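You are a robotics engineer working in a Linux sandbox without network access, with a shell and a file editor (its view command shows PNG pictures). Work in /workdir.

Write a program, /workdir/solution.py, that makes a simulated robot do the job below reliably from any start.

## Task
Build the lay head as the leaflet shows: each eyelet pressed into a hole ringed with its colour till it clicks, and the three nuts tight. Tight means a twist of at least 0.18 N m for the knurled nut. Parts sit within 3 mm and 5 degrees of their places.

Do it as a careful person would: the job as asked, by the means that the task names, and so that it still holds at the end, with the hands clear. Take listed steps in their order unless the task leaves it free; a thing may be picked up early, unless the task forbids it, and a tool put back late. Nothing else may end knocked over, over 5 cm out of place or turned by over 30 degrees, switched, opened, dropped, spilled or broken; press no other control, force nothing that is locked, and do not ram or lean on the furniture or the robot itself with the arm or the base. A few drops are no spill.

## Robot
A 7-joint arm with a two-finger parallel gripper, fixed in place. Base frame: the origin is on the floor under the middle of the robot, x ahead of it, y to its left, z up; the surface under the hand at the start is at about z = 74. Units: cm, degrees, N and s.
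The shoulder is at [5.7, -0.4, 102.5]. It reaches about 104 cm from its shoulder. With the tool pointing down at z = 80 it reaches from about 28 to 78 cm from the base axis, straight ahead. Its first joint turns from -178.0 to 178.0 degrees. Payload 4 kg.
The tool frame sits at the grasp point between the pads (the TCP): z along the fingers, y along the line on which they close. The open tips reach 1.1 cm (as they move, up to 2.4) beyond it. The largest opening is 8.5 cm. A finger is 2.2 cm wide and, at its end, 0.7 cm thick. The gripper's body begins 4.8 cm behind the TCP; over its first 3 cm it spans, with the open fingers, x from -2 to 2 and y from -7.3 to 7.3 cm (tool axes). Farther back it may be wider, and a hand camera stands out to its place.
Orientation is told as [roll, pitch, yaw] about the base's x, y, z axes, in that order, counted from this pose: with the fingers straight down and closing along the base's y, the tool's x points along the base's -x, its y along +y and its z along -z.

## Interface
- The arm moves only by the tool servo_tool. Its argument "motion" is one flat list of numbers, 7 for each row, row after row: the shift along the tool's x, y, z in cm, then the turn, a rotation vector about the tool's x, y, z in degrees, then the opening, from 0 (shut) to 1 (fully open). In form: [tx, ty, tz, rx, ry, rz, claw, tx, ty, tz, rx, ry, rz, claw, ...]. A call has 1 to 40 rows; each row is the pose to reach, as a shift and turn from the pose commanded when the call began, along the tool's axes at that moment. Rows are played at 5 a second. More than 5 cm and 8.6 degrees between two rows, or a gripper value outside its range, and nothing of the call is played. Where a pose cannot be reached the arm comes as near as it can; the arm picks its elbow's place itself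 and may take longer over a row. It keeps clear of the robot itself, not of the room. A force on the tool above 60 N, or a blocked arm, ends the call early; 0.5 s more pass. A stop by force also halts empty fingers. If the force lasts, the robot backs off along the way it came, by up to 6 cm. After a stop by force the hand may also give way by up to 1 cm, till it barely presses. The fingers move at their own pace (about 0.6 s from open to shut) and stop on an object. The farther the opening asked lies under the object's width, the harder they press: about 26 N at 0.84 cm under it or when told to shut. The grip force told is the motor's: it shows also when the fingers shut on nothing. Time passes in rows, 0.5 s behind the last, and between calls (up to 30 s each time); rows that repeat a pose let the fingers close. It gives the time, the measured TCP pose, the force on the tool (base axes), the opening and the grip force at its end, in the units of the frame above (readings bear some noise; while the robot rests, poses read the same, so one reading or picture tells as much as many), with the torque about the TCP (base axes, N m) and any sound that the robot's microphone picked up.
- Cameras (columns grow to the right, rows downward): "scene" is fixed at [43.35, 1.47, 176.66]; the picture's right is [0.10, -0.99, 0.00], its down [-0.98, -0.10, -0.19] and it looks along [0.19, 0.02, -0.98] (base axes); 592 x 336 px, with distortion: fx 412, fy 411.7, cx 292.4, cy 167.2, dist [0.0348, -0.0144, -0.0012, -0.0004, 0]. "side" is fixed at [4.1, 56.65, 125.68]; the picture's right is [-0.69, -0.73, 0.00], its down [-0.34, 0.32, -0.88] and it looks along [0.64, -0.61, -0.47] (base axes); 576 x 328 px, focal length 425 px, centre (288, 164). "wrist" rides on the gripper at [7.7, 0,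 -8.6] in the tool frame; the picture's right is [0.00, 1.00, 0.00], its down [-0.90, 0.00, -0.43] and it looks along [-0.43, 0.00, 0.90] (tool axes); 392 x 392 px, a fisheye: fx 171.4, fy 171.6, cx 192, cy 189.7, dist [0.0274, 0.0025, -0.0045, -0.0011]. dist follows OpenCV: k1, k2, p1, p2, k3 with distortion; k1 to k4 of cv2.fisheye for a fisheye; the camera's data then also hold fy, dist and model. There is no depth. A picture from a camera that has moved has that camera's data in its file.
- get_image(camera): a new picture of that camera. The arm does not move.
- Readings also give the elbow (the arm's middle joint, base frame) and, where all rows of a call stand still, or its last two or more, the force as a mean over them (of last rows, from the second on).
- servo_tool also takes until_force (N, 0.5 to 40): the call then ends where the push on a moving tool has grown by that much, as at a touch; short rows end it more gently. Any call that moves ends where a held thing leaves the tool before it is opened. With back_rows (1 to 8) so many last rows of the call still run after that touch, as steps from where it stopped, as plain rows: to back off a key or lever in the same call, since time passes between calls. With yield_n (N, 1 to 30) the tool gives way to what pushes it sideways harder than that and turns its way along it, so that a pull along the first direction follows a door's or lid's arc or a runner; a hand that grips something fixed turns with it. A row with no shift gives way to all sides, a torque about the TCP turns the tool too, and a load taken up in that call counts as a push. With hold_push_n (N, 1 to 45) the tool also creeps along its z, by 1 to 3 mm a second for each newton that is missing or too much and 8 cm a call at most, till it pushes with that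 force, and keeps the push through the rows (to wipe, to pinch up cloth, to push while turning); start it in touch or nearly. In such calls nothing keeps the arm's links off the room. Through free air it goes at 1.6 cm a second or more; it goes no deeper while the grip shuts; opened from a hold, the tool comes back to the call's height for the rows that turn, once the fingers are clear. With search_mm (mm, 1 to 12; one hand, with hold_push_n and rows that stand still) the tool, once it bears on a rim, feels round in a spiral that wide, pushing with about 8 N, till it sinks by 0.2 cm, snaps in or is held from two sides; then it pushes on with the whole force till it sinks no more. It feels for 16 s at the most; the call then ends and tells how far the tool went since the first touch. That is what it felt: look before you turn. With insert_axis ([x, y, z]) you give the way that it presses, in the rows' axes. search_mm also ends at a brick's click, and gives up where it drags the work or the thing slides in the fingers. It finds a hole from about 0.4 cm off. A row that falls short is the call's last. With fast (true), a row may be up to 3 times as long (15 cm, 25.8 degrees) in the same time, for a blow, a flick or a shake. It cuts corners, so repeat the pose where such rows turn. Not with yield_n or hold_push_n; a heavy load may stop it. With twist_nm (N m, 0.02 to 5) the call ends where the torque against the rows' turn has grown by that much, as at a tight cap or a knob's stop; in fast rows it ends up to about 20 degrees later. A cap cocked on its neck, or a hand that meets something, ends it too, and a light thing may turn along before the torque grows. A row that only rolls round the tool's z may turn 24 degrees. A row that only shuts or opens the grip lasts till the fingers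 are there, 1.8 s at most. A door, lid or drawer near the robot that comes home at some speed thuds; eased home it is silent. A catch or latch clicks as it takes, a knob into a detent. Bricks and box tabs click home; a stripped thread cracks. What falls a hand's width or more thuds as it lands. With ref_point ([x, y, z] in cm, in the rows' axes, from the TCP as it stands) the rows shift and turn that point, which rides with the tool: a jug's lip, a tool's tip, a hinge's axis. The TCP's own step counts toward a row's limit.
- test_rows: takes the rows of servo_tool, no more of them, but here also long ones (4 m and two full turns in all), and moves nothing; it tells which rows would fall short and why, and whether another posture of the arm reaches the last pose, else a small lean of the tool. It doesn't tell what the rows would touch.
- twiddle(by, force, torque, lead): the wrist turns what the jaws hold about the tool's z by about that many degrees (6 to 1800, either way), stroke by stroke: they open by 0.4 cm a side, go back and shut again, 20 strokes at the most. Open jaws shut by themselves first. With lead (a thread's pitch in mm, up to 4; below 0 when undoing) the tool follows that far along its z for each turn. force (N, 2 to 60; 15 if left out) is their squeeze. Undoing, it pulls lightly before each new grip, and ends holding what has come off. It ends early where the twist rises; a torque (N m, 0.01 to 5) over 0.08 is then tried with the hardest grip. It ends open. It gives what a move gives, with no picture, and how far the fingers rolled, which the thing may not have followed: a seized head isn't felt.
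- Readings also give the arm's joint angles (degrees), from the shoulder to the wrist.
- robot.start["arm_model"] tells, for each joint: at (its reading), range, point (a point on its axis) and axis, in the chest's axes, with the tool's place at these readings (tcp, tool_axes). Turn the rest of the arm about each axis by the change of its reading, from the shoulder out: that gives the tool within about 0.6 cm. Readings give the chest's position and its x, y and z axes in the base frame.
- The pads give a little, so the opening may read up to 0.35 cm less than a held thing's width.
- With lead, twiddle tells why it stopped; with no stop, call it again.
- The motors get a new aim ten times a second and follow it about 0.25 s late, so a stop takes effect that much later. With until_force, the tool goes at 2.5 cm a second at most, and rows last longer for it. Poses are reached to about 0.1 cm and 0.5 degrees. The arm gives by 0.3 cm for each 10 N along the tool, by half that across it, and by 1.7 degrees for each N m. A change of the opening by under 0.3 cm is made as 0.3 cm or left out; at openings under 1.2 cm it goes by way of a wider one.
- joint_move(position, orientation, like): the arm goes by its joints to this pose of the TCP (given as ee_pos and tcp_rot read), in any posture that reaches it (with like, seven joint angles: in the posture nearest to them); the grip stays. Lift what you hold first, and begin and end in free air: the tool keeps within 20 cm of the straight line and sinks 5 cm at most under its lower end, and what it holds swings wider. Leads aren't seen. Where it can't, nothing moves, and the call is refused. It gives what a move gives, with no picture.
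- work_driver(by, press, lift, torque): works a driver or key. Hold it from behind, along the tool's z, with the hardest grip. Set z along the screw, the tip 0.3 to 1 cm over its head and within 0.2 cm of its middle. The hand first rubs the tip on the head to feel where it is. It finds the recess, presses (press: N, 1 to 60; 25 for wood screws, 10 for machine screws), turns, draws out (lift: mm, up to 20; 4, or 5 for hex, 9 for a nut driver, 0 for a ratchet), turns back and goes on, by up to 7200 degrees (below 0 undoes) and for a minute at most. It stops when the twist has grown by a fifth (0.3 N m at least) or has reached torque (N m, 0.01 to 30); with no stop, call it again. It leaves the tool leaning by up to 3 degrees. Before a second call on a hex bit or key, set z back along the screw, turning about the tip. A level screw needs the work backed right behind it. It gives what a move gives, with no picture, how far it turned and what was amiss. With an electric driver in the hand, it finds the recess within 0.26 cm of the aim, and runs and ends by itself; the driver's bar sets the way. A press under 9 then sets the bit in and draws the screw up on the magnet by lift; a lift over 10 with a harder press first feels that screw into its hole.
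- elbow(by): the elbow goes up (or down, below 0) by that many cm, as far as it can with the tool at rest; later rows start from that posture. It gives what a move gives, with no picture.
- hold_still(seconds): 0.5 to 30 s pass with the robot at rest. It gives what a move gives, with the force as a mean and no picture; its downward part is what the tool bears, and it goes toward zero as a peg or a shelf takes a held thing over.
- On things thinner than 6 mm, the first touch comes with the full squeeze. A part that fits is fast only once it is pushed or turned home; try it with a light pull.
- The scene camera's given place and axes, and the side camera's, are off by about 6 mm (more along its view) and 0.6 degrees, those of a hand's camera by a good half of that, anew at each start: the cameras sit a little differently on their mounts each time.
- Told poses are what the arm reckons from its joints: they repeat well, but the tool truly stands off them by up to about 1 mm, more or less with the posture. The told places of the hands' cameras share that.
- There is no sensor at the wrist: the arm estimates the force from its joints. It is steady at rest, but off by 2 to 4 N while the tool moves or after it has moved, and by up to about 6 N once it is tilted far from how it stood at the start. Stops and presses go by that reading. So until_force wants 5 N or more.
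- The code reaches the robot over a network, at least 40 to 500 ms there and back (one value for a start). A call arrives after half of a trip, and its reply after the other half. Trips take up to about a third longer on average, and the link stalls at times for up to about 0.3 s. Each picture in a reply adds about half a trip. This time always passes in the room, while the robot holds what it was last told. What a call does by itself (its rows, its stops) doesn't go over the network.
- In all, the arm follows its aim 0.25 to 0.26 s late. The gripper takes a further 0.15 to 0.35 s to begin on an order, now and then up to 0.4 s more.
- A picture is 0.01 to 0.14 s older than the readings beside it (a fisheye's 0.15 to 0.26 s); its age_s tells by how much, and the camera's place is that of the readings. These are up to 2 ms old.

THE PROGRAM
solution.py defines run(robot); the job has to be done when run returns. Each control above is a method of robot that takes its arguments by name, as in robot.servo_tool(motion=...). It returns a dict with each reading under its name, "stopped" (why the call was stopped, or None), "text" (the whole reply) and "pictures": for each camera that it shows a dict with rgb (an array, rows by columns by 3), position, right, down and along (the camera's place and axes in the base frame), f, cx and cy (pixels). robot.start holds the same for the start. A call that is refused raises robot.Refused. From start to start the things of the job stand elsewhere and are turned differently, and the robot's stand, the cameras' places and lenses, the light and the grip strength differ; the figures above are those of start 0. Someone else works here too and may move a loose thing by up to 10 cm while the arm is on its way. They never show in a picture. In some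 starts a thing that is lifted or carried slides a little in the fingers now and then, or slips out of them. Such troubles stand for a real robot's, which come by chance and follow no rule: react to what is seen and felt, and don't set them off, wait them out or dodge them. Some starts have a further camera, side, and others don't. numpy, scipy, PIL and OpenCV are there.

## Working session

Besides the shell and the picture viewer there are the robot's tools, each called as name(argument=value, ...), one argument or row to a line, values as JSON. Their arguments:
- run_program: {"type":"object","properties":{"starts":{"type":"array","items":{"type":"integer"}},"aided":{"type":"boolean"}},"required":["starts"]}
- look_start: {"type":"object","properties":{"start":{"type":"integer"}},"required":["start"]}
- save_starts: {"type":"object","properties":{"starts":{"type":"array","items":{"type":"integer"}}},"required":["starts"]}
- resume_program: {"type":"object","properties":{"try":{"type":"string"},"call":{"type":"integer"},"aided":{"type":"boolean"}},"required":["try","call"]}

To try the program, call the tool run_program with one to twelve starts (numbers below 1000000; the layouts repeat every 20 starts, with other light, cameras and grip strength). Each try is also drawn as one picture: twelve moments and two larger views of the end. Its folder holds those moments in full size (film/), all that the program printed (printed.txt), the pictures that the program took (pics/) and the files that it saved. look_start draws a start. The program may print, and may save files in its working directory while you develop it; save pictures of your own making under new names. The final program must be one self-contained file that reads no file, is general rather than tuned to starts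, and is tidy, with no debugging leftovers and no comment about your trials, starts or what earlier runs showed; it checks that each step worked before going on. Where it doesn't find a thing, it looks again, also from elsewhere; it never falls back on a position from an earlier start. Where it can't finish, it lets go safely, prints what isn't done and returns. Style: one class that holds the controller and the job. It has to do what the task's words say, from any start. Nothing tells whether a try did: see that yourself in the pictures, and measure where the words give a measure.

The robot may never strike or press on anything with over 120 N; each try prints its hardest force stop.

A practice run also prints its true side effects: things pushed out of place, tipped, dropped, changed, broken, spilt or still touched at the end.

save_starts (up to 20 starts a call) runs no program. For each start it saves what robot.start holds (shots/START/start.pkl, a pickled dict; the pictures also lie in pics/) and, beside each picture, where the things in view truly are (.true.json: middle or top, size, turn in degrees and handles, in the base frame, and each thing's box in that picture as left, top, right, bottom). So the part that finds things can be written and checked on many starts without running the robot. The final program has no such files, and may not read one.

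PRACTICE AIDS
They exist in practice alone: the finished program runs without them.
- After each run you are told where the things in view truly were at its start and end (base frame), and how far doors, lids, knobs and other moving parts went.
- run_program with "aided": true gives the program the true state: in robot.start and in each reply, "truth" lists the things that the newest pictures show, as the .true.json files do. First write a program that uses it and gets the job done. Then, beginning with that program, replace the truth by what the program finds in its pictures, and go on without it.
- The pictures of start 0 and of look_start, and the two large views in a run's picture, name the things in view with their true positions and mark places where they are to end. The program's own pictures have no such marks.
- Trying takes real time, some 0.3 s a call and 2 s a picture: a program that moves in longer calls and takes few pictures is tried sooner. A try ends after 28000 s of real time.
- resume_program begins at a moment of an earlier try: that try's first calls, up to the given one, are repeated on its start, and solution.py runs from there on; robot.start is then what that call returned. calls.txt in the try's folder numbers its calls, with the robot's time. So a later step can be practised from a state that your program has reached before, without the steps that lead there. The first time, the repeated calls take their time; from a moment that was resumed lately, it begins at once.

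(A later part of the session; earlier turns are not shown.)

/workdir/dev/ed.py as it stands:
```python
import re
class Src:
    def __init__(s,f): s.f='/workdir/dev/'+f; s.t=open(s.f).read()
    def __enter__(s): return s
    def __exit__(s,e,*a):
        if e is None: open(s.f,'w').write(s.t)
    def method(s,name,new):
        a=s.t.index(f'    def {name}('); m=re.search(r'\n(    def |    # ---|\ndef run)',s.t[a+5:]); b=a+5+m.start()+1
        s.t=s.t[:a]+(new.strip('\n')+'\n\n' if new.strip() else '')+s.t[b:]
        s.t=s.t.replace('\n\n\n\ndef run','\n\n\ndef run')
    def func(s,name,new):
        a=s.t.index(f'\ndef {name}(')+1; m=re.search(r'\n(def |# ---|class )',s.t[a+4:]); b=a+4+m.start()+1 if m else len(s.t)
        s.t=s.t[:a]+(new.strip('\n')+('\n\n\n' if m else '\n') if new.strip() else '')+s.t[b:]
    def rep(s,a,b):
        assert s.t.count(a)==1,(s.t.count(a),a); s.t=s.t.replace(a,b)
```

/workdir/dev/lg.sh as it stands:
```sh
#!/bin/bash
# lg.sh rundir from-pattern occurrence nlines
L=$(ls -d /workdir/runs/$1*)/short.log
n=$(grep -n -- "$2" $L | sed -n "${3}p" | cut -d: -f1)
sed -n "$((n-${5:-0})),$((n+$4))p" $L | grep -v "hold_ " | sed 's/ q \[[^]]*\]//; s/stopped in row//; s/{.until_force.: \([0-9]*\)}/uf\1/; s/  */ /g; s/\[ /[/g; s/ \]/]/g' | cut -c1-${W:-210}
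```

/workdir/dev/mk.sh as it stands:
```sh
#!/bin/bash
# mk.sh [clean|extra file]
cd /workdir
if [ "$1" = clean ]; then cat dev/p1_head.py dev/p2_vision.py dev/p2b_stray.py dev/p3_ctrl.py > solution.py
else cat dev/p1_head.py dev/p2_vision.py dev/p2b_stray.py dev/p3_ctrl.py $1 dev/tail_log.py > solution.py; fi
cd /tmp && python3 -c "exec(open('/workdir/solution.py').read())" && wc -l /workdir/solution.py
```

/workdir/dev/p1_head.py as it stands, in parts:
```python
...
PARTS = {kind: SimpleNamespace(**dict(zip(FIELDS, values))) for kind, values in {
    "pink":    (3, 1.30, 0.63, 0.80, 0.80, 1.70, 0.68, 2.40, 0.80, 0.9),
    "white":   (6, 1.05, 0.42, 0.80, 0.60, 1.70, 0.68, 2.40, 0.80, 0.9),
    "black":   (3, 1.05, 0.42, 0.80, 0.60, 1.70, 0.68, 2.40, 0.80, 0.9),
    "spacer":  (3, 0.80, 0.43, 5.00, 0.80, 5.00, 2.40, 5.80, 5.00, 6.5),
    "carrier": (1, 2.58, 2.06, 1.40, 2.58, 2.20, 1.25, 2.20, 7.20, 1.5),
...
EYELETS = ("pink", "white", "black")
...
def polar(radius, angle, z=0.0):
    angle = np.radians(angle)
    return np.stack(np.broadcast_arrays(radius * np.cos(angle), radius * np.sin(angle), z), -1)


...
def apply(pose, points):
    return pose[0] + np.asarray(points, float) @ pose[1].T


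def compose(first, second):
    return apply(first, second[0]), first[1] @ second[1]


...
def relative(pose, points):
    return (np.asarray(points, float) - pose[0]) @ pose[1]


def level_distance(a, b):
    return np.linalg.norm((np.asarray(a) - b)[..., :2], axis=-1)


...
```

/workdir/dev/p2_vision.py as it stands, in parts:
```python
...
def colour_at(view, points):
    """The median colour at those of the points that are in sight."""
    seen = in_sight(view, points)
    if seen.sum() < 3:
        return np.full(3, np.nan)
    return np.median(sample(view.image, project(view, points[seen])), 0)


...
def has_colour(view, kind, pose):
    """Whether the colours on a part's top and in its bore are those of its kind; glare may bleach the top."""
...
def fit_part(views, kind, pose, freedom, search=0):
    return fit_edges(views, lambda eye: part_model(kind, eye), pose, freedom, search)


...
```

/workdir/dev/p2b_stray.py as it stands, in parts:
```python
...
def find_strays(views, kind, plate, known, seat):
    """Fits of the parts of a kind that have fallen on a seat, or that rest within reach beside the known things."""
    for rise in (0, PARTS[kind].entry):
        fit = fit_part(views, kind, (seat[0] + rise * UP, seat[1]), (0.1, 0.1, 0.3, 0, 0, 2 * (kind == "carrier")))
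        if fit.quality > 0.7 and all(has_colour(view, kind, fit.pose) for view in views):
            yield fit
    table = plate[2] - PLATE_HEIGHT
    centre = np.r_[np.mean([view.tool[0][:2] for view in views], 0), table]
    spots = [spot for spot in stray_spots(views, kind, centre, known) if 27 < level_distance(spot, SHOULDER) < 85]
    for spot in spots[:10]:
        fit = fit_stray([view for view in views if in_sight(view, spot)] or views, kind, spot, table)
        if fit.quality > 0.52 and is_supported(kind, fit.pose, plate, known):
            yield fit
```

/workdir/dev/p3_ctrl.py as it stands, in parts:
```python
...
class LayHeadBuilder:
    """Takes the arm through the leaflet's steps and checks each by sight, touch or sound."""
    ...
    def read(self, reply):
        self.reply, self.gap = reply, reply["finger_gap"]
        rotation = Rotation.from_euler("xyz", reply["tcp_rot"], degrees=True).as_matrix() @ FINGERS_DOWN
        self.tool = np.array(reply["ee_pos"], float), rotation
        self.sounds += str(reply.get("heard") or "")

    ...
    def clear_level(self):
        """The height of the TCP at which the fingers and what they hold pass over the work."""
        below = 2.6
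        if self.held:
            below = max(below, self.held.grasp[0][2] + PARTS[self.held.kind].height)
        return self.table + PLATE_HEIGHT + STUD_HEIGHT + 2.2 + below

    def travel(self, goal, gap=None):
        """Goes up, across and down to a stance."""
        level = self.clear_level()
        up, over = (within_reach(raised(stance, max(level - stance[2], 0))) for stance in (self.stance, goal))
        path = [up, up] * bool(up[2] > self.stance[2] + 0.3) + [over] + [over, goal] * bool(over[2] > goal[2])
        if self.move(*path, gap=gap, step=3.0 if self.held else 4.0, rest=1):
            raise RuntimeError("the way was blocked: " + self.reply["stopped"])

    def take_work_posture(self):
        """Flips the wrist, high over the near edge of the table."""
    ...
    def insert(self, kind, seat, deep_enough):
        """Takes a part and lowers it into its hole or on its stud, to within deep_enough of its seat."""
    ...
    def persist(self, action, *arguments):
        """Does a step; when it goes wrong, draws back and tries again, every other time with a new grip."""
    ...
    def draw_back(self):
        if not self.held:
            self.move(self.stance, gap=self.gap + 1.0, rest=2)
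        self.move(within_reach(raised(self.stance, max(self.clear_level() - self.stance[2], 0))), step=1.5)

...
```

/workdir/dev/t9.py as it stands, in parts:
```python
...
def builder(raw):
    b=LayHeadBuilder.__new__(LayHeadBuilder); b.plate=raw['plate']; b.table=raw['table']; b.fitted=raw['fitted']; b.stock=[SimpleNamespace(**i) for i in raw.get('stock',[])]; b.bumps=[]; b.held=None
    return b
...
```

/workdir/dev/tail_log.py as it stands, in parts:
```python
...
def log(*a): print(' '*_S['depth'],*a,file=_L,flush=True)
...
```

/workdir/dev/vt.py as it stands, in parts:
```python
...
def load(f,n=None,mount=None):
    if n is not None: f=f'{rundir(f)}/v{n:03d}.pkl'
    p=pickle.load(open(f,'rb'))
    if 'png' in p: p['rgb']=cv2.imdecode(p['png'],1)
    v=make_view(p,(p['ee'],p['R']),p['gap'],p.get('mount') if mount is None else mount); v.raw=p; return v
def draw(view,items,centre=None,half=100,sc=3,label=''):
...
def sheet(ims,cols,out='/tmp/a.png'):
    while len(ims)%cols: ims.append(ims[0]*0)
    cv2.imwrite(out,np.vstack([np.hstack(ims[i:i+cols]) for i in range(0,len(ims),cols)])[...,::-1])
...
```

```bash
cd /workdir; W=170 dev/lg.sh 022_start16 "DROP" 2 45 | grep -v "servo"; echo; python3 dev/sum.py 22_3 | head -30
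```

```text
 DROP spacer [59.46 9.58 88.51] first view 83
 ! line_up RuntimeError('test drop')
 ! insert RuntimeError('test drop')
 ! fit_loose RuntimeError('test drop')
 > draw_back 
 > fit_loose spacer P([-3.2 5.54 5.],[0. 0. 0.]) 
 > insert spacer P([-3.2 5.54 5.],[0. 0. 0.]) 0.60 
 > take spacer P([-3.2 5.54 5.],[0. 0. 0.]) 
 > retrieve spacer P([-3.2 5.54 5.],[0. 0. 0.]) [[59.46 9.58 88.51]] 
 > locate spacer P([-3.2 5.54 5.],[0. 0. 0.]) [[59.46 9.58 88.51]] 
 > look_round [59.46 9.58 88.51] 
 #510 PIC v083
 #513 PIC v084
 #516 PIC v085
 < look_round [view,view,view]
 > spot spacer P([-3.2 5.54 5.],[0. 0. 0.]) 
 < find fit(P([61.96 -26.46 79.82],[0. 0. 0.]),q=0.94,n=0)
 > hover fit(P([61.96 -26.46 79.82],[0. 0. 0.]),q=0.94,n=0) P([-3.2 5.54 5.],[0. 0. 0.]) 
 < picking_stance [61.96 -26.46 79.84 -25. -0.]
 < hover True
 #519 PIC v086
 > notice view 
 < spot [fit(P([61.98 -26.48 79.83],[0. 0. 0.]),q=0.90,n=0),view]
 > close_in fit(P([61.98 -26.48 79.83],[0. 0. 0.]),q=0.90,n=0) view P([-3.2 5.54 5.],[0. 0. 0.]) 
 < picking_stance [61.98 -26.48 79.85 -25. -0.]
 #523 PIC v087
 < close_in [61.96 -26.47 79.85 -25. -0.]
 > lift spacer P([0.01 0. 0.02],[39. 175.7 0.]) 
 > line_up P([-3.2 5.54 5.],[0. 0. 0.]) 

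L806 DROP spacer [66.33 -3.26 89.86] first view 63
   v63-65 found [70.9 -6.9 74.9] lean 90 | truth d [0.1 0.1 0.2] tilt 90
      plan {stance=[ 70.84 -8.7 76.66 -93.86 -16. ],width=1.85,depth=0.52,last=64.00,left=10.06}
      L843 v65 ('the part slipped out of the fingers')
   v66-68 found [ 69.3 -10.7  74.8] lean 90 | truth d [0.1 0.1 0.1] tilt 90
      plan {stance=[ 70.79 -10.77 76.54 2.65 -8. ],width=2.01,depth=0.65,last=64.00,left=18.72}
   v69-71 found [43.   3.4 74.9] lean 90 | truth d [0.1 0.1 0.2] tilt 90
      plan {stance=[ 42.24 5.04 76.77 115.68 -16. ],width=1.68,depth=0.51,last=64.00,left=9.87}
      L913 v71 ('the fingers did not shut on the spacer')
   v72-74 found [45.  -3.9 75. ] lean 90 | truth d [0.2 0.2 0.3] tilt 90
      plan {stance=[ 44.21 -2.29 76.78 117.5 -16. ],width=1.85,depth=0.50,last=64.00,left=10.40}
      L949 v74 ('the part slipped out of the fingers')
   v75-77 found [45.2 -3.9 74.9] lean 91 | truth d [0.2 0.1 0.2] tilt 90
      plan {stance=[ 46.02 -5.5 76.71 -62.55 -16. ],width=1.64,depth=0.55,last=64.00,left=9.22}
   v78-80 found [42.4  4.4 76.5] lean 0 | truth d [0.  0.1 0. ] tilt 0
L1091 DROP spacer [61.16 12.89 89.25] first view 89
      L1162 v95 ('the spacer stops 4.9 cm above its seat')
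   v96-98 found [42.3  4.6 76.5] lean 0 | truth d [0.  0.1 0. ] tilt 0
      L1241 v102 ('the spacer stops 4.9 cm above its seat')
   v105-107 found [42.2  4.4 76.5] lean 0 | truth d [-0.   0.1  0. ] tilt 0
      L1352 v111 ('the spacer stops 4.9 cm above its seat')
      L1384 v113 ('the spacer stops 4.7 cm above its seat')
   v114-116 found [42.2  4.6 76.5] lean 0 | truth d [0.  0.1 0. ] tilt 0
      L1463 v120 ('the spacer stops 4.9 cm above its seat')
      L1495 v122 ('the spacer stops 5.1 cm above its seat')
25
```

```bash
cd /workdir; cat > /tmp/s.py <<'EOF'
exec(open('/workdir/dev/t9.py').read().split("if __name__=='__main__':\n  ims=[]\n  for a")[0])
ims=[]
for r,n in (('22_16',83),('22_3',89)):
    views=[load(r,n+k) for k in range(3)]; b=builder(views[0].raw); seat=compose(b.plate,(polar(6.4,120,5.0),np.eye(3)))
    f=fit_part(views,'spacer',seat,(0.1,0.1,0.3,0,0,0)); print(f.quality,f.pose[0]-seat[0],[has_colour(v,'spacer',f.pose) for v in views])
    part=PARTS['spacer']
    for v in views: print([colour_at(v, apply(f.pose, polar(radius, np.arange(0, 360, 15)))) for radius in ((part.radius + part.bore) / 2, 0.55 * part.bore)])
    ims+=[draw(v,[(pm('spacer'),f.pose)],centre=seat[0],half=35,sc=4) for v in views]
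sheet(ims,3)
EOF
python3 /tmp/s.py; W=200 dev/lg.sh 022_start3 "> turn_up" 1 16;  W=200 dev/lg.sh 022_start3 "> turn_up" 3 12; W=200 dev/lg.sh 022_start3 "> turn_up" 4 16
```

```text
0.9116465863453814 [-0.06  0.05 -0.01] [np.False_, np.False_, np.True_]
[array([173.21, 159.15, 137.56], dtype=float32), array([176.38, 169.55, 157.86], dtype=float32)]
[array([184.62, 172.55, 155.93], dtype=float32), array([200.5 , 191.76, 180.17], dtype=float32)]
[array([209.93, 196.24, 171.74], dtype=float32), array([138.12, 131.32, 119.68], dtype=float32)]
0.8795180722891566 [ 0.01 -0.01  0.03] [np.False_, np.False_, np.False_]
[array([177.58, 167.65, 151.1 ], dtype=float32), array([173.5 , 172.57, 165.18], dtype=float32)]
[array([186.04, 177.04, 160.45], dtype=float32), array([208.54, 208.69, 199.27], dtype=float32)]
[array([188.2 , 181.67, 165.  ], dtype=float32), array([160.46, 157.12, 148.97], dtype=float32)]
 > turn_up {kind=spacer,pose=P([70.95 -4.38 74.84],[-89. -18.8 -20.3]),sightings=1} 
 < turning_plan {stance=[70.84 -8.7 76.66 -93.86 -16.],width=1.85,depth=0.52,last=64.00,left=10.06}
 #406 servo 658.5 [70.25 -8.37 87.57] [-0.1, 15.6, -66.1] e [-0.04 -0.03 0.05] F [-0.3, 1.9, -0.6] Mz 0.01 g 2.71 0.1 
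 #407 servo 660.2 [70.81 -8.73 87.57] [0.1, 16.1, -94.3] e [-0.03 -0.03 0.05] F [-0.6, -2.2, -2.3] Mz -0.03 g 2.71 0.0 
 #408 servo 661.0 [70.81 -8.71 86.53] [0.0, 16.1, -94.2] e [-0.03 -0.01 0.01] F [0.0, -2.5, 0.3] Mz 0.11 g 2.71 0.0 
 #409 servo 664.6 [70.87 -8.73 79.68] [0.1, 16.1, -94.2] e [0.03 -0.03 0.02] F [-1.4, -1.1, 0.1] Mz 0.04 g 2.71 0.3 uf10 
 #410 servo 667.9 [70.9 -8.66 76.61] [0.1, 16.1, -94.1] e [0.06 0.04 0.45] F [0.9, -0.8, 2.0] Mz 0.11 g 2.71 0.1 uf6 12: TOUCH 
 #411 servo 668.8 [70.8 -8.73 76.7] [0.1, 16.1, -94.1] e [-0.04 -0.03 -0.01] F [-2.6, 0.2, 0.7] Mz -0.12 g 2.71 0.0 
 #412 servo 670.6 [70.9 -8.65 76.69] [0.1, 16.2, -94.1] e [0.06 0.05 -0.02] F [-0.41, 0.15, 0.29] Mz -0.04 g 1.49 24.3 
 > lift spacer P([3.57 -0.26 2.96],[43.7 63.2 53.7]) 
 #413 servo 672.2 [70.85 -8.69 79.22] [0.1, 16.1, -94.1] e [0.01 0.01 0.01] F [-0.7, -1.0, -0.8] Mz -0.09 g 1.49 25.0 
 > set_down 64.00 
 #414 servo 674.1 [70.13 -8.32 92.95] [0.5, 16.1, -93.1] e [28.01 -13.91 0.07] F [-0.8, -0.5, -0.3] Mz -0.16 g 0.0 19.1 7: the held thing left the tool; the commanded pose is now the measured one {'he
 ! set_down RuntimeError('the part slipped out of the fingers')
 ! turn_up RuntimeError('the part slipped out of the fingers')
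 ! retrieve RuntimeError('the part slipped out of the fingers')
 ! take RuntimeError('the part slipped out of the fingers')
 > turn_up {kind=spacer,pose=P([44.06 1.12 74.94],[89.2 17.4 21.5]),sightings=1} 
 < turning_plan {stance=[42.24 5.04 76.77 115.68 -16.],width=1.68,depth=0.51,last=64.00,left=9.87}
 #451 servo 755.0 [42.22 5.02 87.5] [0.0, 15.9, 115.9] e [-0.02 -0.02 -0.02] F [-1.4, 1.5, 0.0] Mz 0.12 g 2.59 0.2 
 #452 servo 755.9 [42.24 5.02 86.53] [0.1, 15.9, 115.9] e [0. -0.02 0.01] F [0.7, 1.2, 0.0] Mz -0.06 g 2.59 0.1 
 #453 servo 759.4 [42.25 5.04 79.7] [0.1, 15.9, 115.9] e [0.01 0. -0.07] F [-1.1, 1.6, 1.1] Mz 0.1 g 2.59 0.0 uf10 
 #454 servo 762.7 [42.29 4.96 76.59] [0.0, 15.9, 115.9] e [0.05 -0.08 0.32] F [0.5, -0.3, 1.4] Mz -0.02 g 2.59 0.1 uf6 12: TOUCH 
 #455 servo 763.5 [42.2 5.04 76.69] [0.0, 15.9, 115.9] e [-0.04 0. 0.] F [0.3, -0.8, 3.7] Mz -0.07 g 2.59 0.1 
 #456 servo 765.4 [42.21 5.03 76.7] [0.0, 15.9, 115.9] e [-0.03 -0.01 0.01] F [0.32, -0.82, 3.71] Mz -0.08 g 0.0 19.0 
 ! turn_up RuntimeError('the fingers did not shut on the spacer')
 ! retrieve RuntimeError('the fingers did not shut on the spacer')
 ! take RuntimeError('the fingers did not shut on the spacer')
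 ! insert RuntimeError('the fingers did not shut on the spacer')
 ! fit_loose RuntimeError('the fingers did not shut on the spacer')
 > turn_up {kind=spacer,pose=P([43.95 -1.66 74.96],[-64. -65.7 -33.1]),sightings=1} 
 < turning_plan {stance=[44.21 -2.29 76.78 117.5 -16.],width=1.85,depth=0.50,last=64.00,left=10.40}
 #468 servo 790.5 [44.38 -0.75 87.51] [0.1, 14.8, 62.3] e [0.03 -0.04 -0.01] F [-0.8, 2.2, 0.3] Mz 0.15 g 2.81 0.1 
 #469 servo 793.0 [44.21 -2.32 87.54] [-0.1, 15.9, 117.6] e [-0. -0.03 0.02] F [-0.5, 2.1, 0.1] Mz 0.01 g 2.81 0.1 
 #470 servo 793.8 [44.18 -2.33 86.45] [-0.1, 15.8, 117.5] e [-0.03 -0.04 -0.07] F [-2.3, -0.2, 0.0] Mz 0.1 g 2.81 0.2 
 #471 servo 797.5 [44.21 -2.31 79.77] [-0.1, 15.8, 117.5] e [-0. -0.02 -0.01] F [-2.1, 1.0, 0.6] Mz 0.16 g 2.81 0.1 uf10 
 #472 servo 800.7 [44.18 -2.22 76.59] [-0.1, 15.8, 117.5] e [-0.03 0.07 0.31] F [-1.6, -0.5, 0.5] Mz 0.2 g 2.81 0.0 uf6 12: TOUCH 
 #473 servo 801.5 [44.27 -2.32 76.67] [-0.1, 15.8, 117.5] e [0.06 -0.03 -0.02] F [-1.9, 0.6, -0.4] Mz 0.2 g 2.81 0.0 
 #474 servo 803.3 [44.23 -2.3 76.65] [-0.1, 15.8, 117.5] e [0.02 -0.01 -0.04] F [-3.23, 0.12, 0.12] Mz 0.35 g 1.49 24.8 
 > lift spacer P([-1.13 -0.05 1.44],[129.7 -24. -97.1]) 
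 #475 servo 805.0 [44.22 -2.34 79.19] [-0.2, 15.8, 117.4] e [0.01 -0.05 0.] F [-2.0, 0.1, -0.4] Mz 0.0 g 0.0 19.8 5: the held thing left the tool; the commanded pose is now the measured one 
 ! lift RuntimeError('the part slipped out of the fingers')
 ! turn_up RuntimeError('the part slipped out of the fingers')
 ! retrieve RuntimeError('the part slipped out of the fingers')
 ! take RuntimeError('the part slipped out of the fingers')
 ! insert RuntimeError('the part slipped out of the fingers')
 ! fit_loose RuntimeError('the part slipped out of the fingers')
```

View /tmp/a.png

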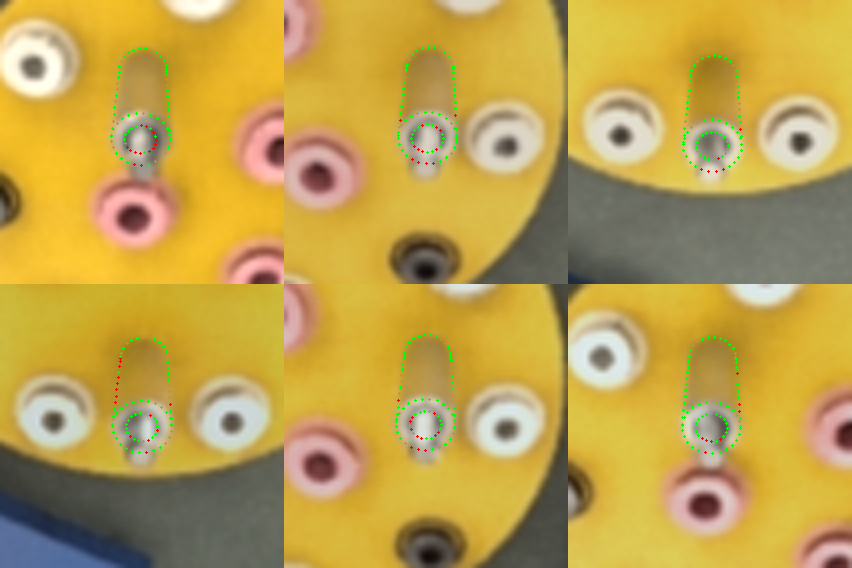

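```bash
cd /workdir; cat > /tmp/e3.py <<'EOF'
import sys; sys.path.insert(0,'/workdir/dev')
from ed import Src
with Src('p2b_stray.py') as s:
    s.rep("if fit.quality > 0.7 and all(has_colour(view, kind, fit.pose) for view in views):","if fit.quality > 0.7 and (kind not in EYELETS or all(has_colour(view, kind, fit.pose) for view in views)):")
EOF
python3 /tmp/e3.py; grep -c "left the tool" runs/01[3-7]*/short.log | grep -v ":0"; python3 dev/sum.py 22_16 | head -8; python3 dev/sum.py 21_11 | grep -A12 "DROP spacer" | head -40; cat dev/x_reach.py | head -30; ls runs/022_start3 | head -5; ls runs/022_start3/film | head -20
```

```text
runs/014_start12/short.log:2
runs/014_start2/short.log:1
runs/017_start13/short.log:1
L806 DROP spacer [68.35  2.88 89.96] first view 63
   v63-68 found [79.8  6.  75.8] lean 84 | truth d [-0.2  0.7  1.1] tilt 90
      plan {stance=[79.67 7.03 77.22 66.55 12. ],width=3.52,depth=0.95,last=64.00,left=39.16}
   v69-71 found [39.5  2.1 74.9] lean 91 | truth d [0.  0.1 0.2] tilt 90
      plan {stance=[ 40.16 0.38 76.71 -70.28 -16. ],width=1.61,depth=0.56,last=64.00,left=9.12}
   v72-74 found [40.2  2.2 76.5] lean 0 | no truth
L994 DROP spacer [59.46  9.58 88.51] first view 83
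      L1065 v89 ('the spacer stops 4.9 cm above its seat')
L5831 DROP spacer [ 61.99 -20.15  89.99] first view 1066
L5924 DROP spacer [62.83 11.22 89.93] first view 1075
   v1093-1131 found [ 66.1 -20.5  75.6] lean 78 | truth d [ 0.1 -0.2  0.4] tilt 101
      plan {stance=[ 64.69 -20.82 77.14 -139.94 -8. ],width=3.79,depth=1.00,last=64.00,left=28.70}
   v1132-1134 found [43.9  3.8 76.6] lean 0 | truth d [ 0.1 -0.1  0.1] tilt 180
      L6442 v1192 ('no spacer is to be seen')
SKIP spacer no spacer is to be seen
55


def run(robot):
    b = LayHeadBuilder(robot); _S['b'] = b
    b.take_work_posture()
    for x, y in ((40, 2), (48, 6)):
        for yaw in (90, -90, 60, -60, 120, -120):
            b.travel(np.array([x, y, 88, yaw, 0.0]))
            rows = [[*relative(b.aim, s[:3]), *Rotation.from_matrix(b.aim[1].T @ hand_rotation(*s[3:])).as_rotvec(degrees=True), 0.3]
                    for s in (np.array([x, y, 88, yaw, 32.0]), np.array([x, y, 88, yaw, 64.0]), np.array([x, y, 76, yaw, 64.0]))]
            print(x, y, yaw, np.round(b.reply['joint angles']), robot.test_rows(motion=np.ravel(rows).tolist())['text'][:300])
    for yaw in (90, -90):
        b.travel(np.array([43, 4, 88, yaw, 0.0]))
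        b.move(np.array([43, 4, 88, yaw, 64.0])); b.move(np.array([43, 4, 79, yaw, 64.0]), step=1, until_force=10)
        print(yaw, np.round(b.reply['joint angles']), b.reply['elbow'], b.reply['ft_force'], b.reply['stopped'])
        b.robot.get_image(camera='wrist'); b.robot.hold_still(seconds=10)
        b.move(np.array([43, 4, 88, yaw, 64.0])); b.move(np.array([43, 4, 88, yaw, 0.0]))
        print(np.round(b.reply['joint angles']))
calls.txt
film
film.png
pics
printed.txt
00_0s.png
01_48s.png
02_101s.png
03_145s.png
04_230s.png
05_323s.png
06_499s.png
07_683s.png
08_843s.png
09_986s.png
10_1220s.png
11_1371s.png
```

```bash
cd /workdir; cat > dev/x_lie.py <<'EOF'


def _truth(b, name, near):
    l = b.robot.get_image(camera='wrist')
    T = [t for t in l.get('truth', []) if t['name'] == name]
    t = min(T, key=lambda t: level_distance(np.array(t['centre']), near), default=None)
    return t and (np.array(t['centre']), t['tilt'], relative(b.tool, t['centre']))


_move = LayHeadBuilder.move
_D = dict(on=False)


def move(b, *a, **k):
    if _D['on'] and k.get('gap') == 0:
        log('BEFORE', _truth(b, _D['name'], b.tool[0]))
        out = _move(b, *a, **k)
        log('AFTER', _truth(b, _D['name'], b.tool[0]))
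        return out
    return _move(b, *a, **k)


LayHeadBuilder.move = move


def run(robot):
    b = LayHeadBuilder(robot)
    b.take_work_posture()
    b.persist(b.prepare)
    rng = np.random.default_rng(int(b.plate[0][0] * 1000))
    for kind, name, count in (('spacer', 'long spacer', 7),):
        _D['name'] = name
        seat = (polar(6.4, 0, PARTS[kind].seat), np.eye(3))
        for n in range(count):
            _D['on'] = True
            b.persist(b.take, kind, seat)
            _D['on'] = False
            x, y = rng.uniform(40, 46), rng.uniform(-8, 8)
            yaw = rng.uniform(-80, 80)
            b.travel(np.array([x, y, b.clear_level(), yaw, 0]))
            b.move(np.array([x, y, b.table + 5.6, yaw, 28]), step=1.0, rest=1)
            b.held = None
            b.move(b.stance, gap=5, rest=2)
            b.left_at = b.tool[0]
            log('DROP', kind, b.tool[0], 'first view', _S['n'])
            b.draw_back()
EOF
dev/mk.sh dev/x_lie.py
```

```text
1565 /workdir/solution.py
```

run_program(
  starts=[3,16],
  aided=true,
)

```text
start 3: the program ran to its end; ended at 219 s after 113 calls; force stops 0; side effects: head spacer0 is still touched; picture: runs/023_start3/film.png
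truly, at the start (base frame, cm): lay plate middle [64.1, 7.0, 78.4], turned -93.0 degrees; die carrier middle [74.9, -16.9, 75.1], turned -63.0 degrees; closing die middle [58.6, -33.1, 75.4], turned -77.0 degrees; long spacer middle [62.0, -13.5, 77.3], turned -90.0 degrees; long spacer middle [62.0, -20.0, 77.3], turned -90.0 degrees; long spacer middle [62.0, -26.5, 77.3], turned -90.0 degrees; pink eyelet middle [58.5, 34.8, 75.6], turned -90.0 degrees; pink eyelet middle [64.1, 40.2, 75.6], turned -90.0 degrees; pink eyelet middle [58.5, 24.0, 75.6], turned -90.0 degrees; black eyelet middle [64.0, 29.4, 75.6], turned -87.0 degrees; white eyelet middle [69.7, 34.8, 75.6], turned -90.0 degrees; white eyelet middle [58.5, 40.2, 75.6], turned -90.0 degrees; black eyelet middle [69.7, 24.0, 75.6], turned -90.0 degrees; white eyelet middle [58.5, 29.4, 75.6], turned -90.0 degrees; white eyelet middle [64.1, 34.8, 75.6], turned -90.0 degrees; black eyelet middle [69.7, 40.2, 75.6], turned -90.0 degrees
truly, at the end (base frame, cm): lay plate middle [64.1, 7.0, 78.4], turned -93.0 degrees; die carrier middle [74.9, -16.9, 75.1], turned -63.0 degrees; closing die middle [58.6, -33.1, 75.4], turned -77.0 degrees; long spacer middle [41.0, -6.4, 78.7], turned 142.0 degrees; long spacer middle [62.0, -20.0, 77.3], turned -90.0 degrees; long spacer middle [62.0, -26.5, 77.3], turned -90.0 degrees; pink eyelet middle [58.5, 34.8, 75.6], turned -90.0 degrees; pink eyelet middle [64.1, 40.2, 75.6], turned -90.0 degrees; pink eyelet middle [58.5, 24.0, 75.6], turned -90.0 degrees; black eyelet middle [64.0, 29.4, 75.6], turned -87.0 degrees; white eyelet middle [69.7, 34.8, 75.6], turned -90.0 degrees; white eyelet middle [58.5, 40.2, 75.6], turned -90.0 degrees; black eyelet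 middle [69.7, 24.0, 75.6], turned -90.0 degrees; white eyelet middle [58.5, 29.4, 75.6], turned -90.0 degrees; white eyelet middle [64.1, 34.8, 75.6], turned -90.0 degrees; black eyelet middle [69.7, 40.2, 75.6], turned -90.0 degrees
CRASH RuntimeError('the arm fell short')

start 16: the program ran to its end; ended at 834 s after 393 calls; force stops 0; side effects: none; picture: runs/023_start16/film.png
truly, at the start (base frame, cm): lay plate middle [62.0, 3.7, 78.4], turned -97.0 degrees; die carrier middle [77.1, -23.2, 75.1], turned -81.0 degrees; closing die middle [72.1, -36.6, 75.4], turned -58.0 degrees; long spacer middle [62.0, -13.5, 77.3], turned -90.0 degrees; long spacer middle [62.0, -20.0, 77.3], turned -90.0 degrees; long spacer middle [62.0, -26.5, 77.3], turned -90.0 degrees; pink eyelet middle [58.5, 34.8, 75.6], turned -90.0 degrees; pink eyelet middle [64.1, 40.2, 75.6], turned -90.0 degrees; pink eyelet middle [58.5, 24.0, 75.6], turned -90.0 degrees; black eyelet middle [64.1, 29.4, 75.6], turned -90.0 degrees; white eyelet middle [69.7, 34.8, 75.6], turned -90.0 degrees; white eyelet middle [58.5, 40.2, 75.6], turned -90.0 degrees; black eyelet middle [69.7, 24.0, 75.6], turned -90.0 degrees; white eyelet middle [58.5, 29.4, 75.6], turned -90.0 degrees; white eyelet middle [64.1, 34.8, 75.6], turned -90.0 degrees; black eyelet middle [69.7, 40.2, 75.6], turned -90.0 degrees
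truly, at the end (base frame, cm): lay plate middle [62.0, 3.7, 78.4], turned -97.0 degrees; die carrier middle [77.1, -23.2, 75.1], turned -81.0 degrees; closing die middle [72.1, -36.6, 75.4], turned -58.0 degrees; long spacer middle [39.7, -10.3, 74.7], turned -66.0 degrees; long spacer middle [62.0, -20.0, 77.3], turned -90.0 degrees; long spacer middle [62.0, -26.5, 77.3], turned -90.0 degrees; pink eyelet middle [58.5, 34.8, 75.6], turned -90.0 degrees; pink eyelet middle [64.1, 40.2, 75.6], turned -90.0 degrees; pink eyelet middle [58.5, 24.0, 75.6], turned -90.0 degrees; black eyelet middle [64.1, 29.4, 75.6], turned -90.0 degrees; white eyelet middle [69.7, 34.8, 75.6], turned -90.0 degrees; white eyelet middle [58.5, 40.2, 75.6], turned -90.0 degrees; black eyelet middle [69.7, 24.0, 75.6], turned -90.0 degrees; white eyelet middle [58.5, 29.4, 75.6], turned -90.0 degrees; white eyelet middle [64.1, 34.8, 75.6], turned -90.0 degrees; black eyelet middle [69.7, 40.2, 75.6], turned -90.0 degrees
```

```bash
cd /workdir; grep -h "DROP\|BEFORE\|AFTER\|^ *! [a-z_]* \|< locate\|< turning_plan" runs/023_start16/short.log | sed 's/  */ /g; s/array//g' | cut -c1-170 | uniq | head -70; tail -8 runs/023_start3/short.log | cut -c1-250; grep -n "out of reach" runs/023_start3/short.log | cut -c1-400
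```

```text
 BEFORE (([ 62. , -13.5, 77.3]), 0, ([-0.02, -0.05, 2.46]))
 AFTER (([ 62.1, -13.5, 77.3]), 0, ([-0.07, -0.01, 2.54]))
 DROP spacer [44.67 6.77 79.65] first view 17
 < locate {kind=spacer,pose=P([42.58 5.67 74.9 ],[ 85.5 -31.8 21.1]),sightings=1}
 < turning_plan {stance=[ 43.12 9.95 76.72 80.81 -16. ],width=1.79,depth=0.53,last=64.00,left=9.74}
 BEFORE (([42.8, 8.1, 74.7]), 90, ([1.24, 0.01, 2.43]))
 AFTER (([42.8, 8.1, 74.7]), 90, ([1.25, 0.01, 2.42]))
 < locate {kind=spacer,pose=P([40.32 2.22 79.04],[0. 0. 0.]),sightings=1}
 BEFORE (([40.3, 2.2, 76.5]), 0, ([-0.01, -0.06, 2.51]))
 AFTER (([40.3, 2.2, 76.5]), 0, ([ 0.01, -0.04, 2.54]))
 DROP spacer [40.72 -7.36 79.6 ] first view 29
 < locate {kind=spacer,pose=P([41.82 -6.72 74.86],[-78.6 44.2 -15.2]),sightings=1}
 < turning_plan {stance=[ 41.4 -7.25 76.67 49.38 -16. ],width=1.74,depth=0.51,last=64.00,left=9.95}
 BEFORE (([40.3, -8.7, 74.7]), 90, ([ 1.22, -0.12, 2.42]))
 AFTER (([40.1, -8.7, 74.7]), 90, ([1.34, 0.02, 2.45]))
 < locate {kind=spacer,pose=P([39.79 2.97 79.05],[0. 0. 0.]),sightings=1}
 BEFORE (([39.8, 3. , 76.5]), 180, ([-0.03, 0.06, 2.55]))
 AFTER (([39.8, 2.9, 76.5]), 180, ([ 0.01, -0.04, 2.58]))
 DROP spacer [42.97 -5.83 79.61] first view 41
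 < locate {kind=spacer,pose=P([42.54 -7.2 74.86],[74.2 52.8 20.2]),sightings=1}
 < turning_plan {stance=[ 42.04 -6.74 76.68 -41.14 -16. ],width=1.65,depth=0.51,last=64.00,left=10.46}
 BEFORE (([40.6, -5.6, 74.7]), 90, ([ 1.28, -0.13, 2.45]))
 AFTER (([40.7, -5.5, 74.7]), 90, ([1.28, 0.02, 2.44]))
 < locate {kind=spacer,pose=P([39.81 2.97 79.01],[0. 0. 0.]),sightings=1}
 BEFORE (([39.8, 2.9, 76.5]), 0, ([ 0.08, -0.09, 2.55]))
 AFTER (([39.8, 3. , 76.5]), 0, ([0.05, 0.01, 2.53]))
 DROP spacer [43.34 -3.29 79.62] first view 53
 < locate {kind=spacer,pose=P([43.48 -4.21 74.97],[90.4 7.3 24.5]),sightings=1}
 < turning_plan {stance=[ 43.23 -3.57 76.77 -72.4 -16. ],width=1.82,depth=0.51,last=64.00,left=10.08}
 BEFORE (([42.5, -1.9, 74.7]), 90, ([ 1.19, -0.21, 2.44]))
 AFTER (([42.7, -1.8, 74.8]), 90, ([1.25, 0.01, 2.34]))
 < locate {kind=spacer,pose=P([39.81 2.89 79.05],[0. 0. 0.]),sightings=1}
 BEFORE None
 AFTER (([39.8, 2.9, 76.5]), 180, ([-0. , -0.01, 2.57]))
 DROP spacer [44.45 6.71 79.58] first view 65
 < locate {kind=spacer,pose=P([45.33 7.16 75. ],[-91. -7.4 -37. ]),sightings=1}
 < turning_plan {stance=[ 45.12 6.51 76.77 70.32 -16. ],width=1.67,depth=0.55,last=64.00,left=9.26}
 BEFORE (([44.4, 4.8, 74.7]), 90, ([1.21, 0.13, 2.45]))
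 AFTER (([44.5, 4.8, 74.7]), 90, ([1.18, 0.03, 2.42]))
 < locate {kind=spacer,pose=P([39.81 2.85 79.01],[0. 0. 0.]),sightings=1}
 BEFORE (([39.8, 2.8, 76.5]), 0, ([ 0.08, -0.18, 2.45]))
 AFTER (([39.8, 3. , 76.5]), 0, ([0.08, 0.05, 2.49]))
 DROP spacer [40.29 -2.32 79.6 ] first view 77
 < locate {kind=spacer,pose=P([38.61 1.69 74.96],[-55.7 -70. -12.8]),sightings=1}
 < turning_plan {stance=[ 41.59 -1.44 76.72 -45.03 -16. ],width=1.74,depth=0.51,last=64.00,left=10.89}
 BEFORE (([40.3, -0.2, 74.7]), 90, ([ 1.18, -0.09, 2.43]))
 AFTER (([40.3, -0.1, 74.7]), 90, ([ 1.24, -0.03, 2.45]))
 < locate {kind=spacer,pose=P([40.16 2.15 79.02],[0. 0. 0.]),sightings=1}
 BEFORE None
 AFTER (([40.1, 2.2, 76.5]), 180, ([0.01, 0.01, 2.6 ]))
 DROP spacer [40.93 -7.58 79.62] first view 89
    ~~~~~~^^^^^^^^^^^^^^^^^^^^^^^^^^^^^^^^^^^^^^^^^^^^^^^^^^^^^^^^^^^^
  File "solution.py", line 1478, in move
    return _move(b, *a, **k)
  File "solution.py", line 829, in move
    raise RuntimeError("the arm fell short")
RuntimeError: the arm fell short

 END mount [ 0.21  0.3  -0.34 -0.01 -0.49  0.43] plate P([64.18  7.17 76.23],[ 0.   0.  -2.7]) table 74.02999999999999 ['pink', 'pink', 'pink', 'white', 'black', 'white', 'white', 'black', 'white', 'white', 'black', 'white'] cpu 16.341677985
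191: #113 servo 218.7 [40.05 -5.75 81.01] [-0.2, -24.4, -27.8] e [ 0.02 -0.04  1.38] F [0.0, 1.6, 1.2] Mz 0.17 g 1.56 25.1 q [ -40   42  -58  145  -74  -49 -134]   {'out of reach, approached as far as the arm can': 'row 10 (row 10: joint 4 at its end (1 is at the shoulder); short by 0.3 cm and 1.0 degrees)'}
```

```bash
cd /workdir; sed -i 's/rng.uniform(40, 46), rng.uniform(-8, 8)/rng.uniform(44, 47), rng.uniform(-8, 8)/; s/yaw = rng.uniform(-80, 80)/yaw = rng.choice([-1, 1]) * rng.uniform(55, 100)/' dev/x_lie.py; dev/mk.sh dev/x_lie.py; ls -d runs/01[3-7]*
```

```text
1565 /workdir/solution.py
runs/013_start1
runs/013_start3
runs/013_start4
runs/013_start5
runs/013_start6
runs/013_start7
runs/014_start10
runs/014_start11
runs/014_start12
runs/014_start13
runs/014_start14
runs/014_start15
runs/014_start16
runs/014_start18
runs/014_start19
runs/014_start2
runs/014_start8
runs/014_start9
runs/015_start11
runs/015_start13
runs/015_start17
runs/015_start18
runs/015_start21
runs/015_start23
runs/015_start24
runs/015_start25
runs/015_start26
runs/015_start27
runs/015_start28
runs/015_start9
runs/016_start9
runs/017_start13
```

run_program(
  starts=[3],
  aided=true,
)

```text
start 3: the program ran to its end; ended at 929 s after 464 calls; force stops 0; side effects: none; picture: runs/024_start3/film.png
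truly, at the start (base frame, cm): lay plate middle [64.1, 7.0, 78.4], turned -93.0 degrees; die carrier middle [74.9, -16.9, 75.1], turned -63.0 degrees; closing die middle [58.6, -33.1, 75.4], turned -77.0 degrees; long spacer middle [62.0, -13.5, 77.3], turned -90.0 degrees; long spacer middle [62.0, -20.0, 77.3], turned -90.0 degrees; long spacer middle [62.0, -26.5, 77.3], turned -90.0 degrees; pink eyelet middle [58.5, 34.8, 75.6], turned -90.0 degrees; pink eyelet middle [64.1, 40.2, 75.6], turned -90.0 degrees; pink eyelet middle [58.5, 24.0, 75.6], turned -90.0 degrees; black eyelet middle [64.0, 29.4, 75.6], turned -87.0 degrees; white eyelet middle [69.7, 34.8, 75.6], turned -90.0 degrees; white eyelet middle [58.5, 40.2, 75.6], turned -90.0 degrees; black eyelet middle [69.7, 24.0, 75.6], turned -90.0 degrees; white eyelet middle [58.5, 29.4, 75.6], turned -90.0 degrees; white eyelet middle [64.1, 34.8, 75.6], turned -90.0 degrees; black eyelet middle [69.7, 40.2, 75.6], turned -90.0 degrees
truly, at the end (base frame, cm): lay plate middle [64.1, 7.0, 78.4], turned -93.0 degrees; die carrier middle [74.9, -16.9, 75.1], turned -63.0 degrees; closing die middle [58.6, -33.1, 75.4], turned -77.0 degrees; long spacer middle [43.0, -0.6, 74.7], turned 34.0 degrees; long spacer middle [62.0, -20.0, 77.3], turned -90.0 degrees; long spacer middle [62.0, -26.5, 77.3], turned -90.0 degrees; pink eyelet middle [58.5, 34.8, 75.6], turned -90.0 degrees; pink eyelet middle [64.1, 40.2, 75.6], turned -90.0 degrees; pink eyelet middle [58.5, 24.0, 75.6], turned -90.0 degrees; black eyelet middle [64.0, 29.4, 75.6], turned -87.0 degrees; white eyelet middle [69.7, 34.8, 75.6], turned -90.0 degrees; white eyelet middle [58.5, 40.2, 75.6], turned -90.0 degrees; black eyelet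 middle [69.7, 24.0, 75.6], turned -90.0 degrees; white eyelet middle [58.5, 29.4, 75.6], turned -90.0 degrees; white eyelet middle [64.1, 34.8, 75.6], turned -90.0 degrees; black eyelet middle [69.7, 40.2, 75.6], turned -90.0 degrees
Trying again: the part slipped out of the fingers
Trying again: the part slipped out of the fingers
Trying again: the part slipped out of the fingers
```

```bash
cd /workdir; grep -h "DROP\|BEFORE\|AFTER\|left the tool\|< turning_plan" runs/024_start3/short.log | sed 's/  */ /g; s/array//g; s/ q \[[^]]*\]//' | cut -c1-200 | uniq | head -60
```

```text
 BEFORE (([ 62. , -13.5, 77.3]), 0, ([ 0.01, -0.15, 2.54]))
 AFTER (([ 62.1, -13.5, 77.3]), 0, ([-0.07, -0.12, 2.58]))
 DROP spacer [44.73 -6.51 79.71] first view 17
 < turning_plan {stance=[ 44.94 -10.47 76.76 -123.4 -16. ],width=1.74,depth=0.56,last=64.00,left=9.20}
 BEFORE (([45.8, -9. , 74.7]), 90, ([ 1.06, -0.12, 2.43]))
 AFTER (([45.9, -9. , 74.7]), 90, ([ 1.16, -0.01, 2.42]))
 #83 servo 161.1 [42.06 5.45 80.72] [-0.2, -63.9, -65.0] e [ 0.04 0.04 -0. ] F [-0.2, 0.6, 1.5] Mz 0.24 g 0.0 20.6 {'until_force': 12} stopped in row 13: the held thing left the tool; the commanded po
 < turning_plan {stance=[ 39.6 11.1 76.72 113.42 -16. ],width=1.66,depth=0.55,last=64.00,left=9.22}
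 BEFORE (([40.2, 9.3, 74.7]), 90, ([1.25, 0.2 , 2.44]))
 AFTER (([40.3, 9.4, 74.7]), 90, ([1.2 , 0.06, 2.43]))
 BEFORE (([42.4, 4.2, 76.5]), 0, ([ 0.02, -0.23, 2.48]))
 AFTER (([42.4, 4.3, 76.5]), 0, ([ 0.04, -0.12, 2.52]))
 DROP spacer [46.12 -4.42 79.56] first view 34
 < turning_plan {stance=[ 43.37 -2.55 76.79 116.63 -16. ],width=1.79,depth=0.54,last=64.00,left=9.66}
 BEFORE (([44. , -4.3, 74.7]), 90, ([1.21, 0.25, 2.41]))
 AFTER (([44.2, -4.3, 74.8]), 90, ([1.31, 0.08, 2.34]))
 BEFORE (([42.3, 4.2, 76.5]), 0, ([ 0.03, -0.16, 2.52]))
 AFTER (([42.3, 4.2, 76.5]), 0, ([ 0.03, -0.15, 2.53]))
 DROP spacer [46.61 -2.05 79.65] first view 46
 < turning_plan {stance=[ 45.83 -2.92 76.66 -88. -16. ],width=1.66,depth=0.56,last=64.00,left=9.09}
 BEFORE (([45.7, -1.2, 74.7]), 90, ([ 1.09, -0.08, 2.41]))
 AFTER (([45.8, -1.2, 74.7]), 90, ([1.1 , 0.02, 2.41]))
 BEFORE (([42.3, 4.2, 76.5]), 180, ([ 0.01, -0.09, 2.51]))
 AFTER (([42.3, 4.2, 76.5]), 180, ([ 0.03, -0.08, 2.54]))
 DROP spacer [44.79 3.77 79.6 ] first view 58
 < turning_plan {stance=[ 47.41 5. 76.65 109.24 -16. ],width=1.62,depth=0.55,last=64.00,left=9.24}
 BEFORE (([48. , 3.2, 74.7]), 90, ([1.2 , 0.02, 2.43]))
 AFTER (([48. , 3.2, 74.7]), 90, ([1.2 , 0.03, 2.43]))
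 BEFORE (([42.4, 4.2, 76.5]), 0, ([-0. , -0.14, 2.52]))
 AFTER (([42.4, 4.2, 76.5]), 0, ([ 0.01, -0.13, 2.55]))
 DROP spacer [46.34 3.31 79.63] first view 70
 < turning_plan {stance=[ 48.49 3.33 76.75 65.13 -16. ],width=1.71,depth=0.55,last=64.00,left=9.31}
 BEFORE (([47.7, 1.6, 74.7]), 90, ([1.28, 0.05, 2.45]))
 AFTER (([47.7, 1.5, 74.7]), 90, ([1.38, 0.01, 2.48]))
 #329 servo 663.9 [41.96 5.4 80.77] [0.1, -64.0, -65.0] e [ 0.04 -0.01 0.04] F [0.6, 0.3, 3.9] Mz 0.27 g 0.0 18.4 {'until_force': 12} stopped in row 13: the held thing left the tool; the commanded pos
 < turning_plan {stance=[ 40.15 10.08 76.74 111.63 -16. ],width=1.63,depth=0.54,last=64.00,left=9.39}
 BEFORE (([40.6, 8.3, 74.7]), 90, ([1.16, 0.28, 2.41]))
 AFTER (([40.8, 8.3, 74.7]), 90, ([1.24, 0.06, 2.42]))
 #349 servo 700.4 [40.12 10.07 78.98] [-0.1, 16.0, 111.6] e [-0.03 -0.01 -0.21] F [-2.8, 0.8, -0.6] Mz 0.13 g 0.0 19.4 stopped in row 5: the held thing left the tool; the commanded pose is now the mea
 < turning_plan {stance=[ 40.13 10.05 76.68 111.59 -16. ],width=1.61,depth=0.54,last=64.00,left=9.41}
 BEFORE (([40.8, 8.3, 74.7]), 90, ([1.23, 0.02, 2.45]))
 AFTER (([40.8, 8.3, 74.7]), 90, ([1.23, 0.03, 2.45]))
 BEFORE (([42.4, 4.1, 76.5]), 180, ([ 0.03, -0.07, 2.55]))
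 AFTER (([42.4, 4.1, 76.5]), 180, ([ 0.04, -0.05, 2.55]))
 DROP spacer [45.77 2.92 79.67] first view 92
 < turning_plan {stance=[ 45.34 2.78 76.76 -74.93 -16. ],width=1.64,depth=0.51,last=64.00,left=9.79}
 BEFORE (([44.8, 4.4, 74.7]), 90, ([ 1.19, -0.15, 2.4 ]))
 AFTER (([44.9, 4.5, 74.7]), 90, ([ 1.26, -0.03, 2.42]))
 BEFORE (([42.1, 4.9, 76.5]), 0, ([-0.11, -0.18, 2.54]))
 AFTER (([42.1, 4.9, 76.5]), 0, ([-0.07, -0.1 , 2.59]))
 DROP spacer [45.57 -0.47 79.64] first view 104
```

```bash
cd /workdir; dev/mk.sh dev/x_drop3.py
```

```text
1559 /workdir/solution.py
```

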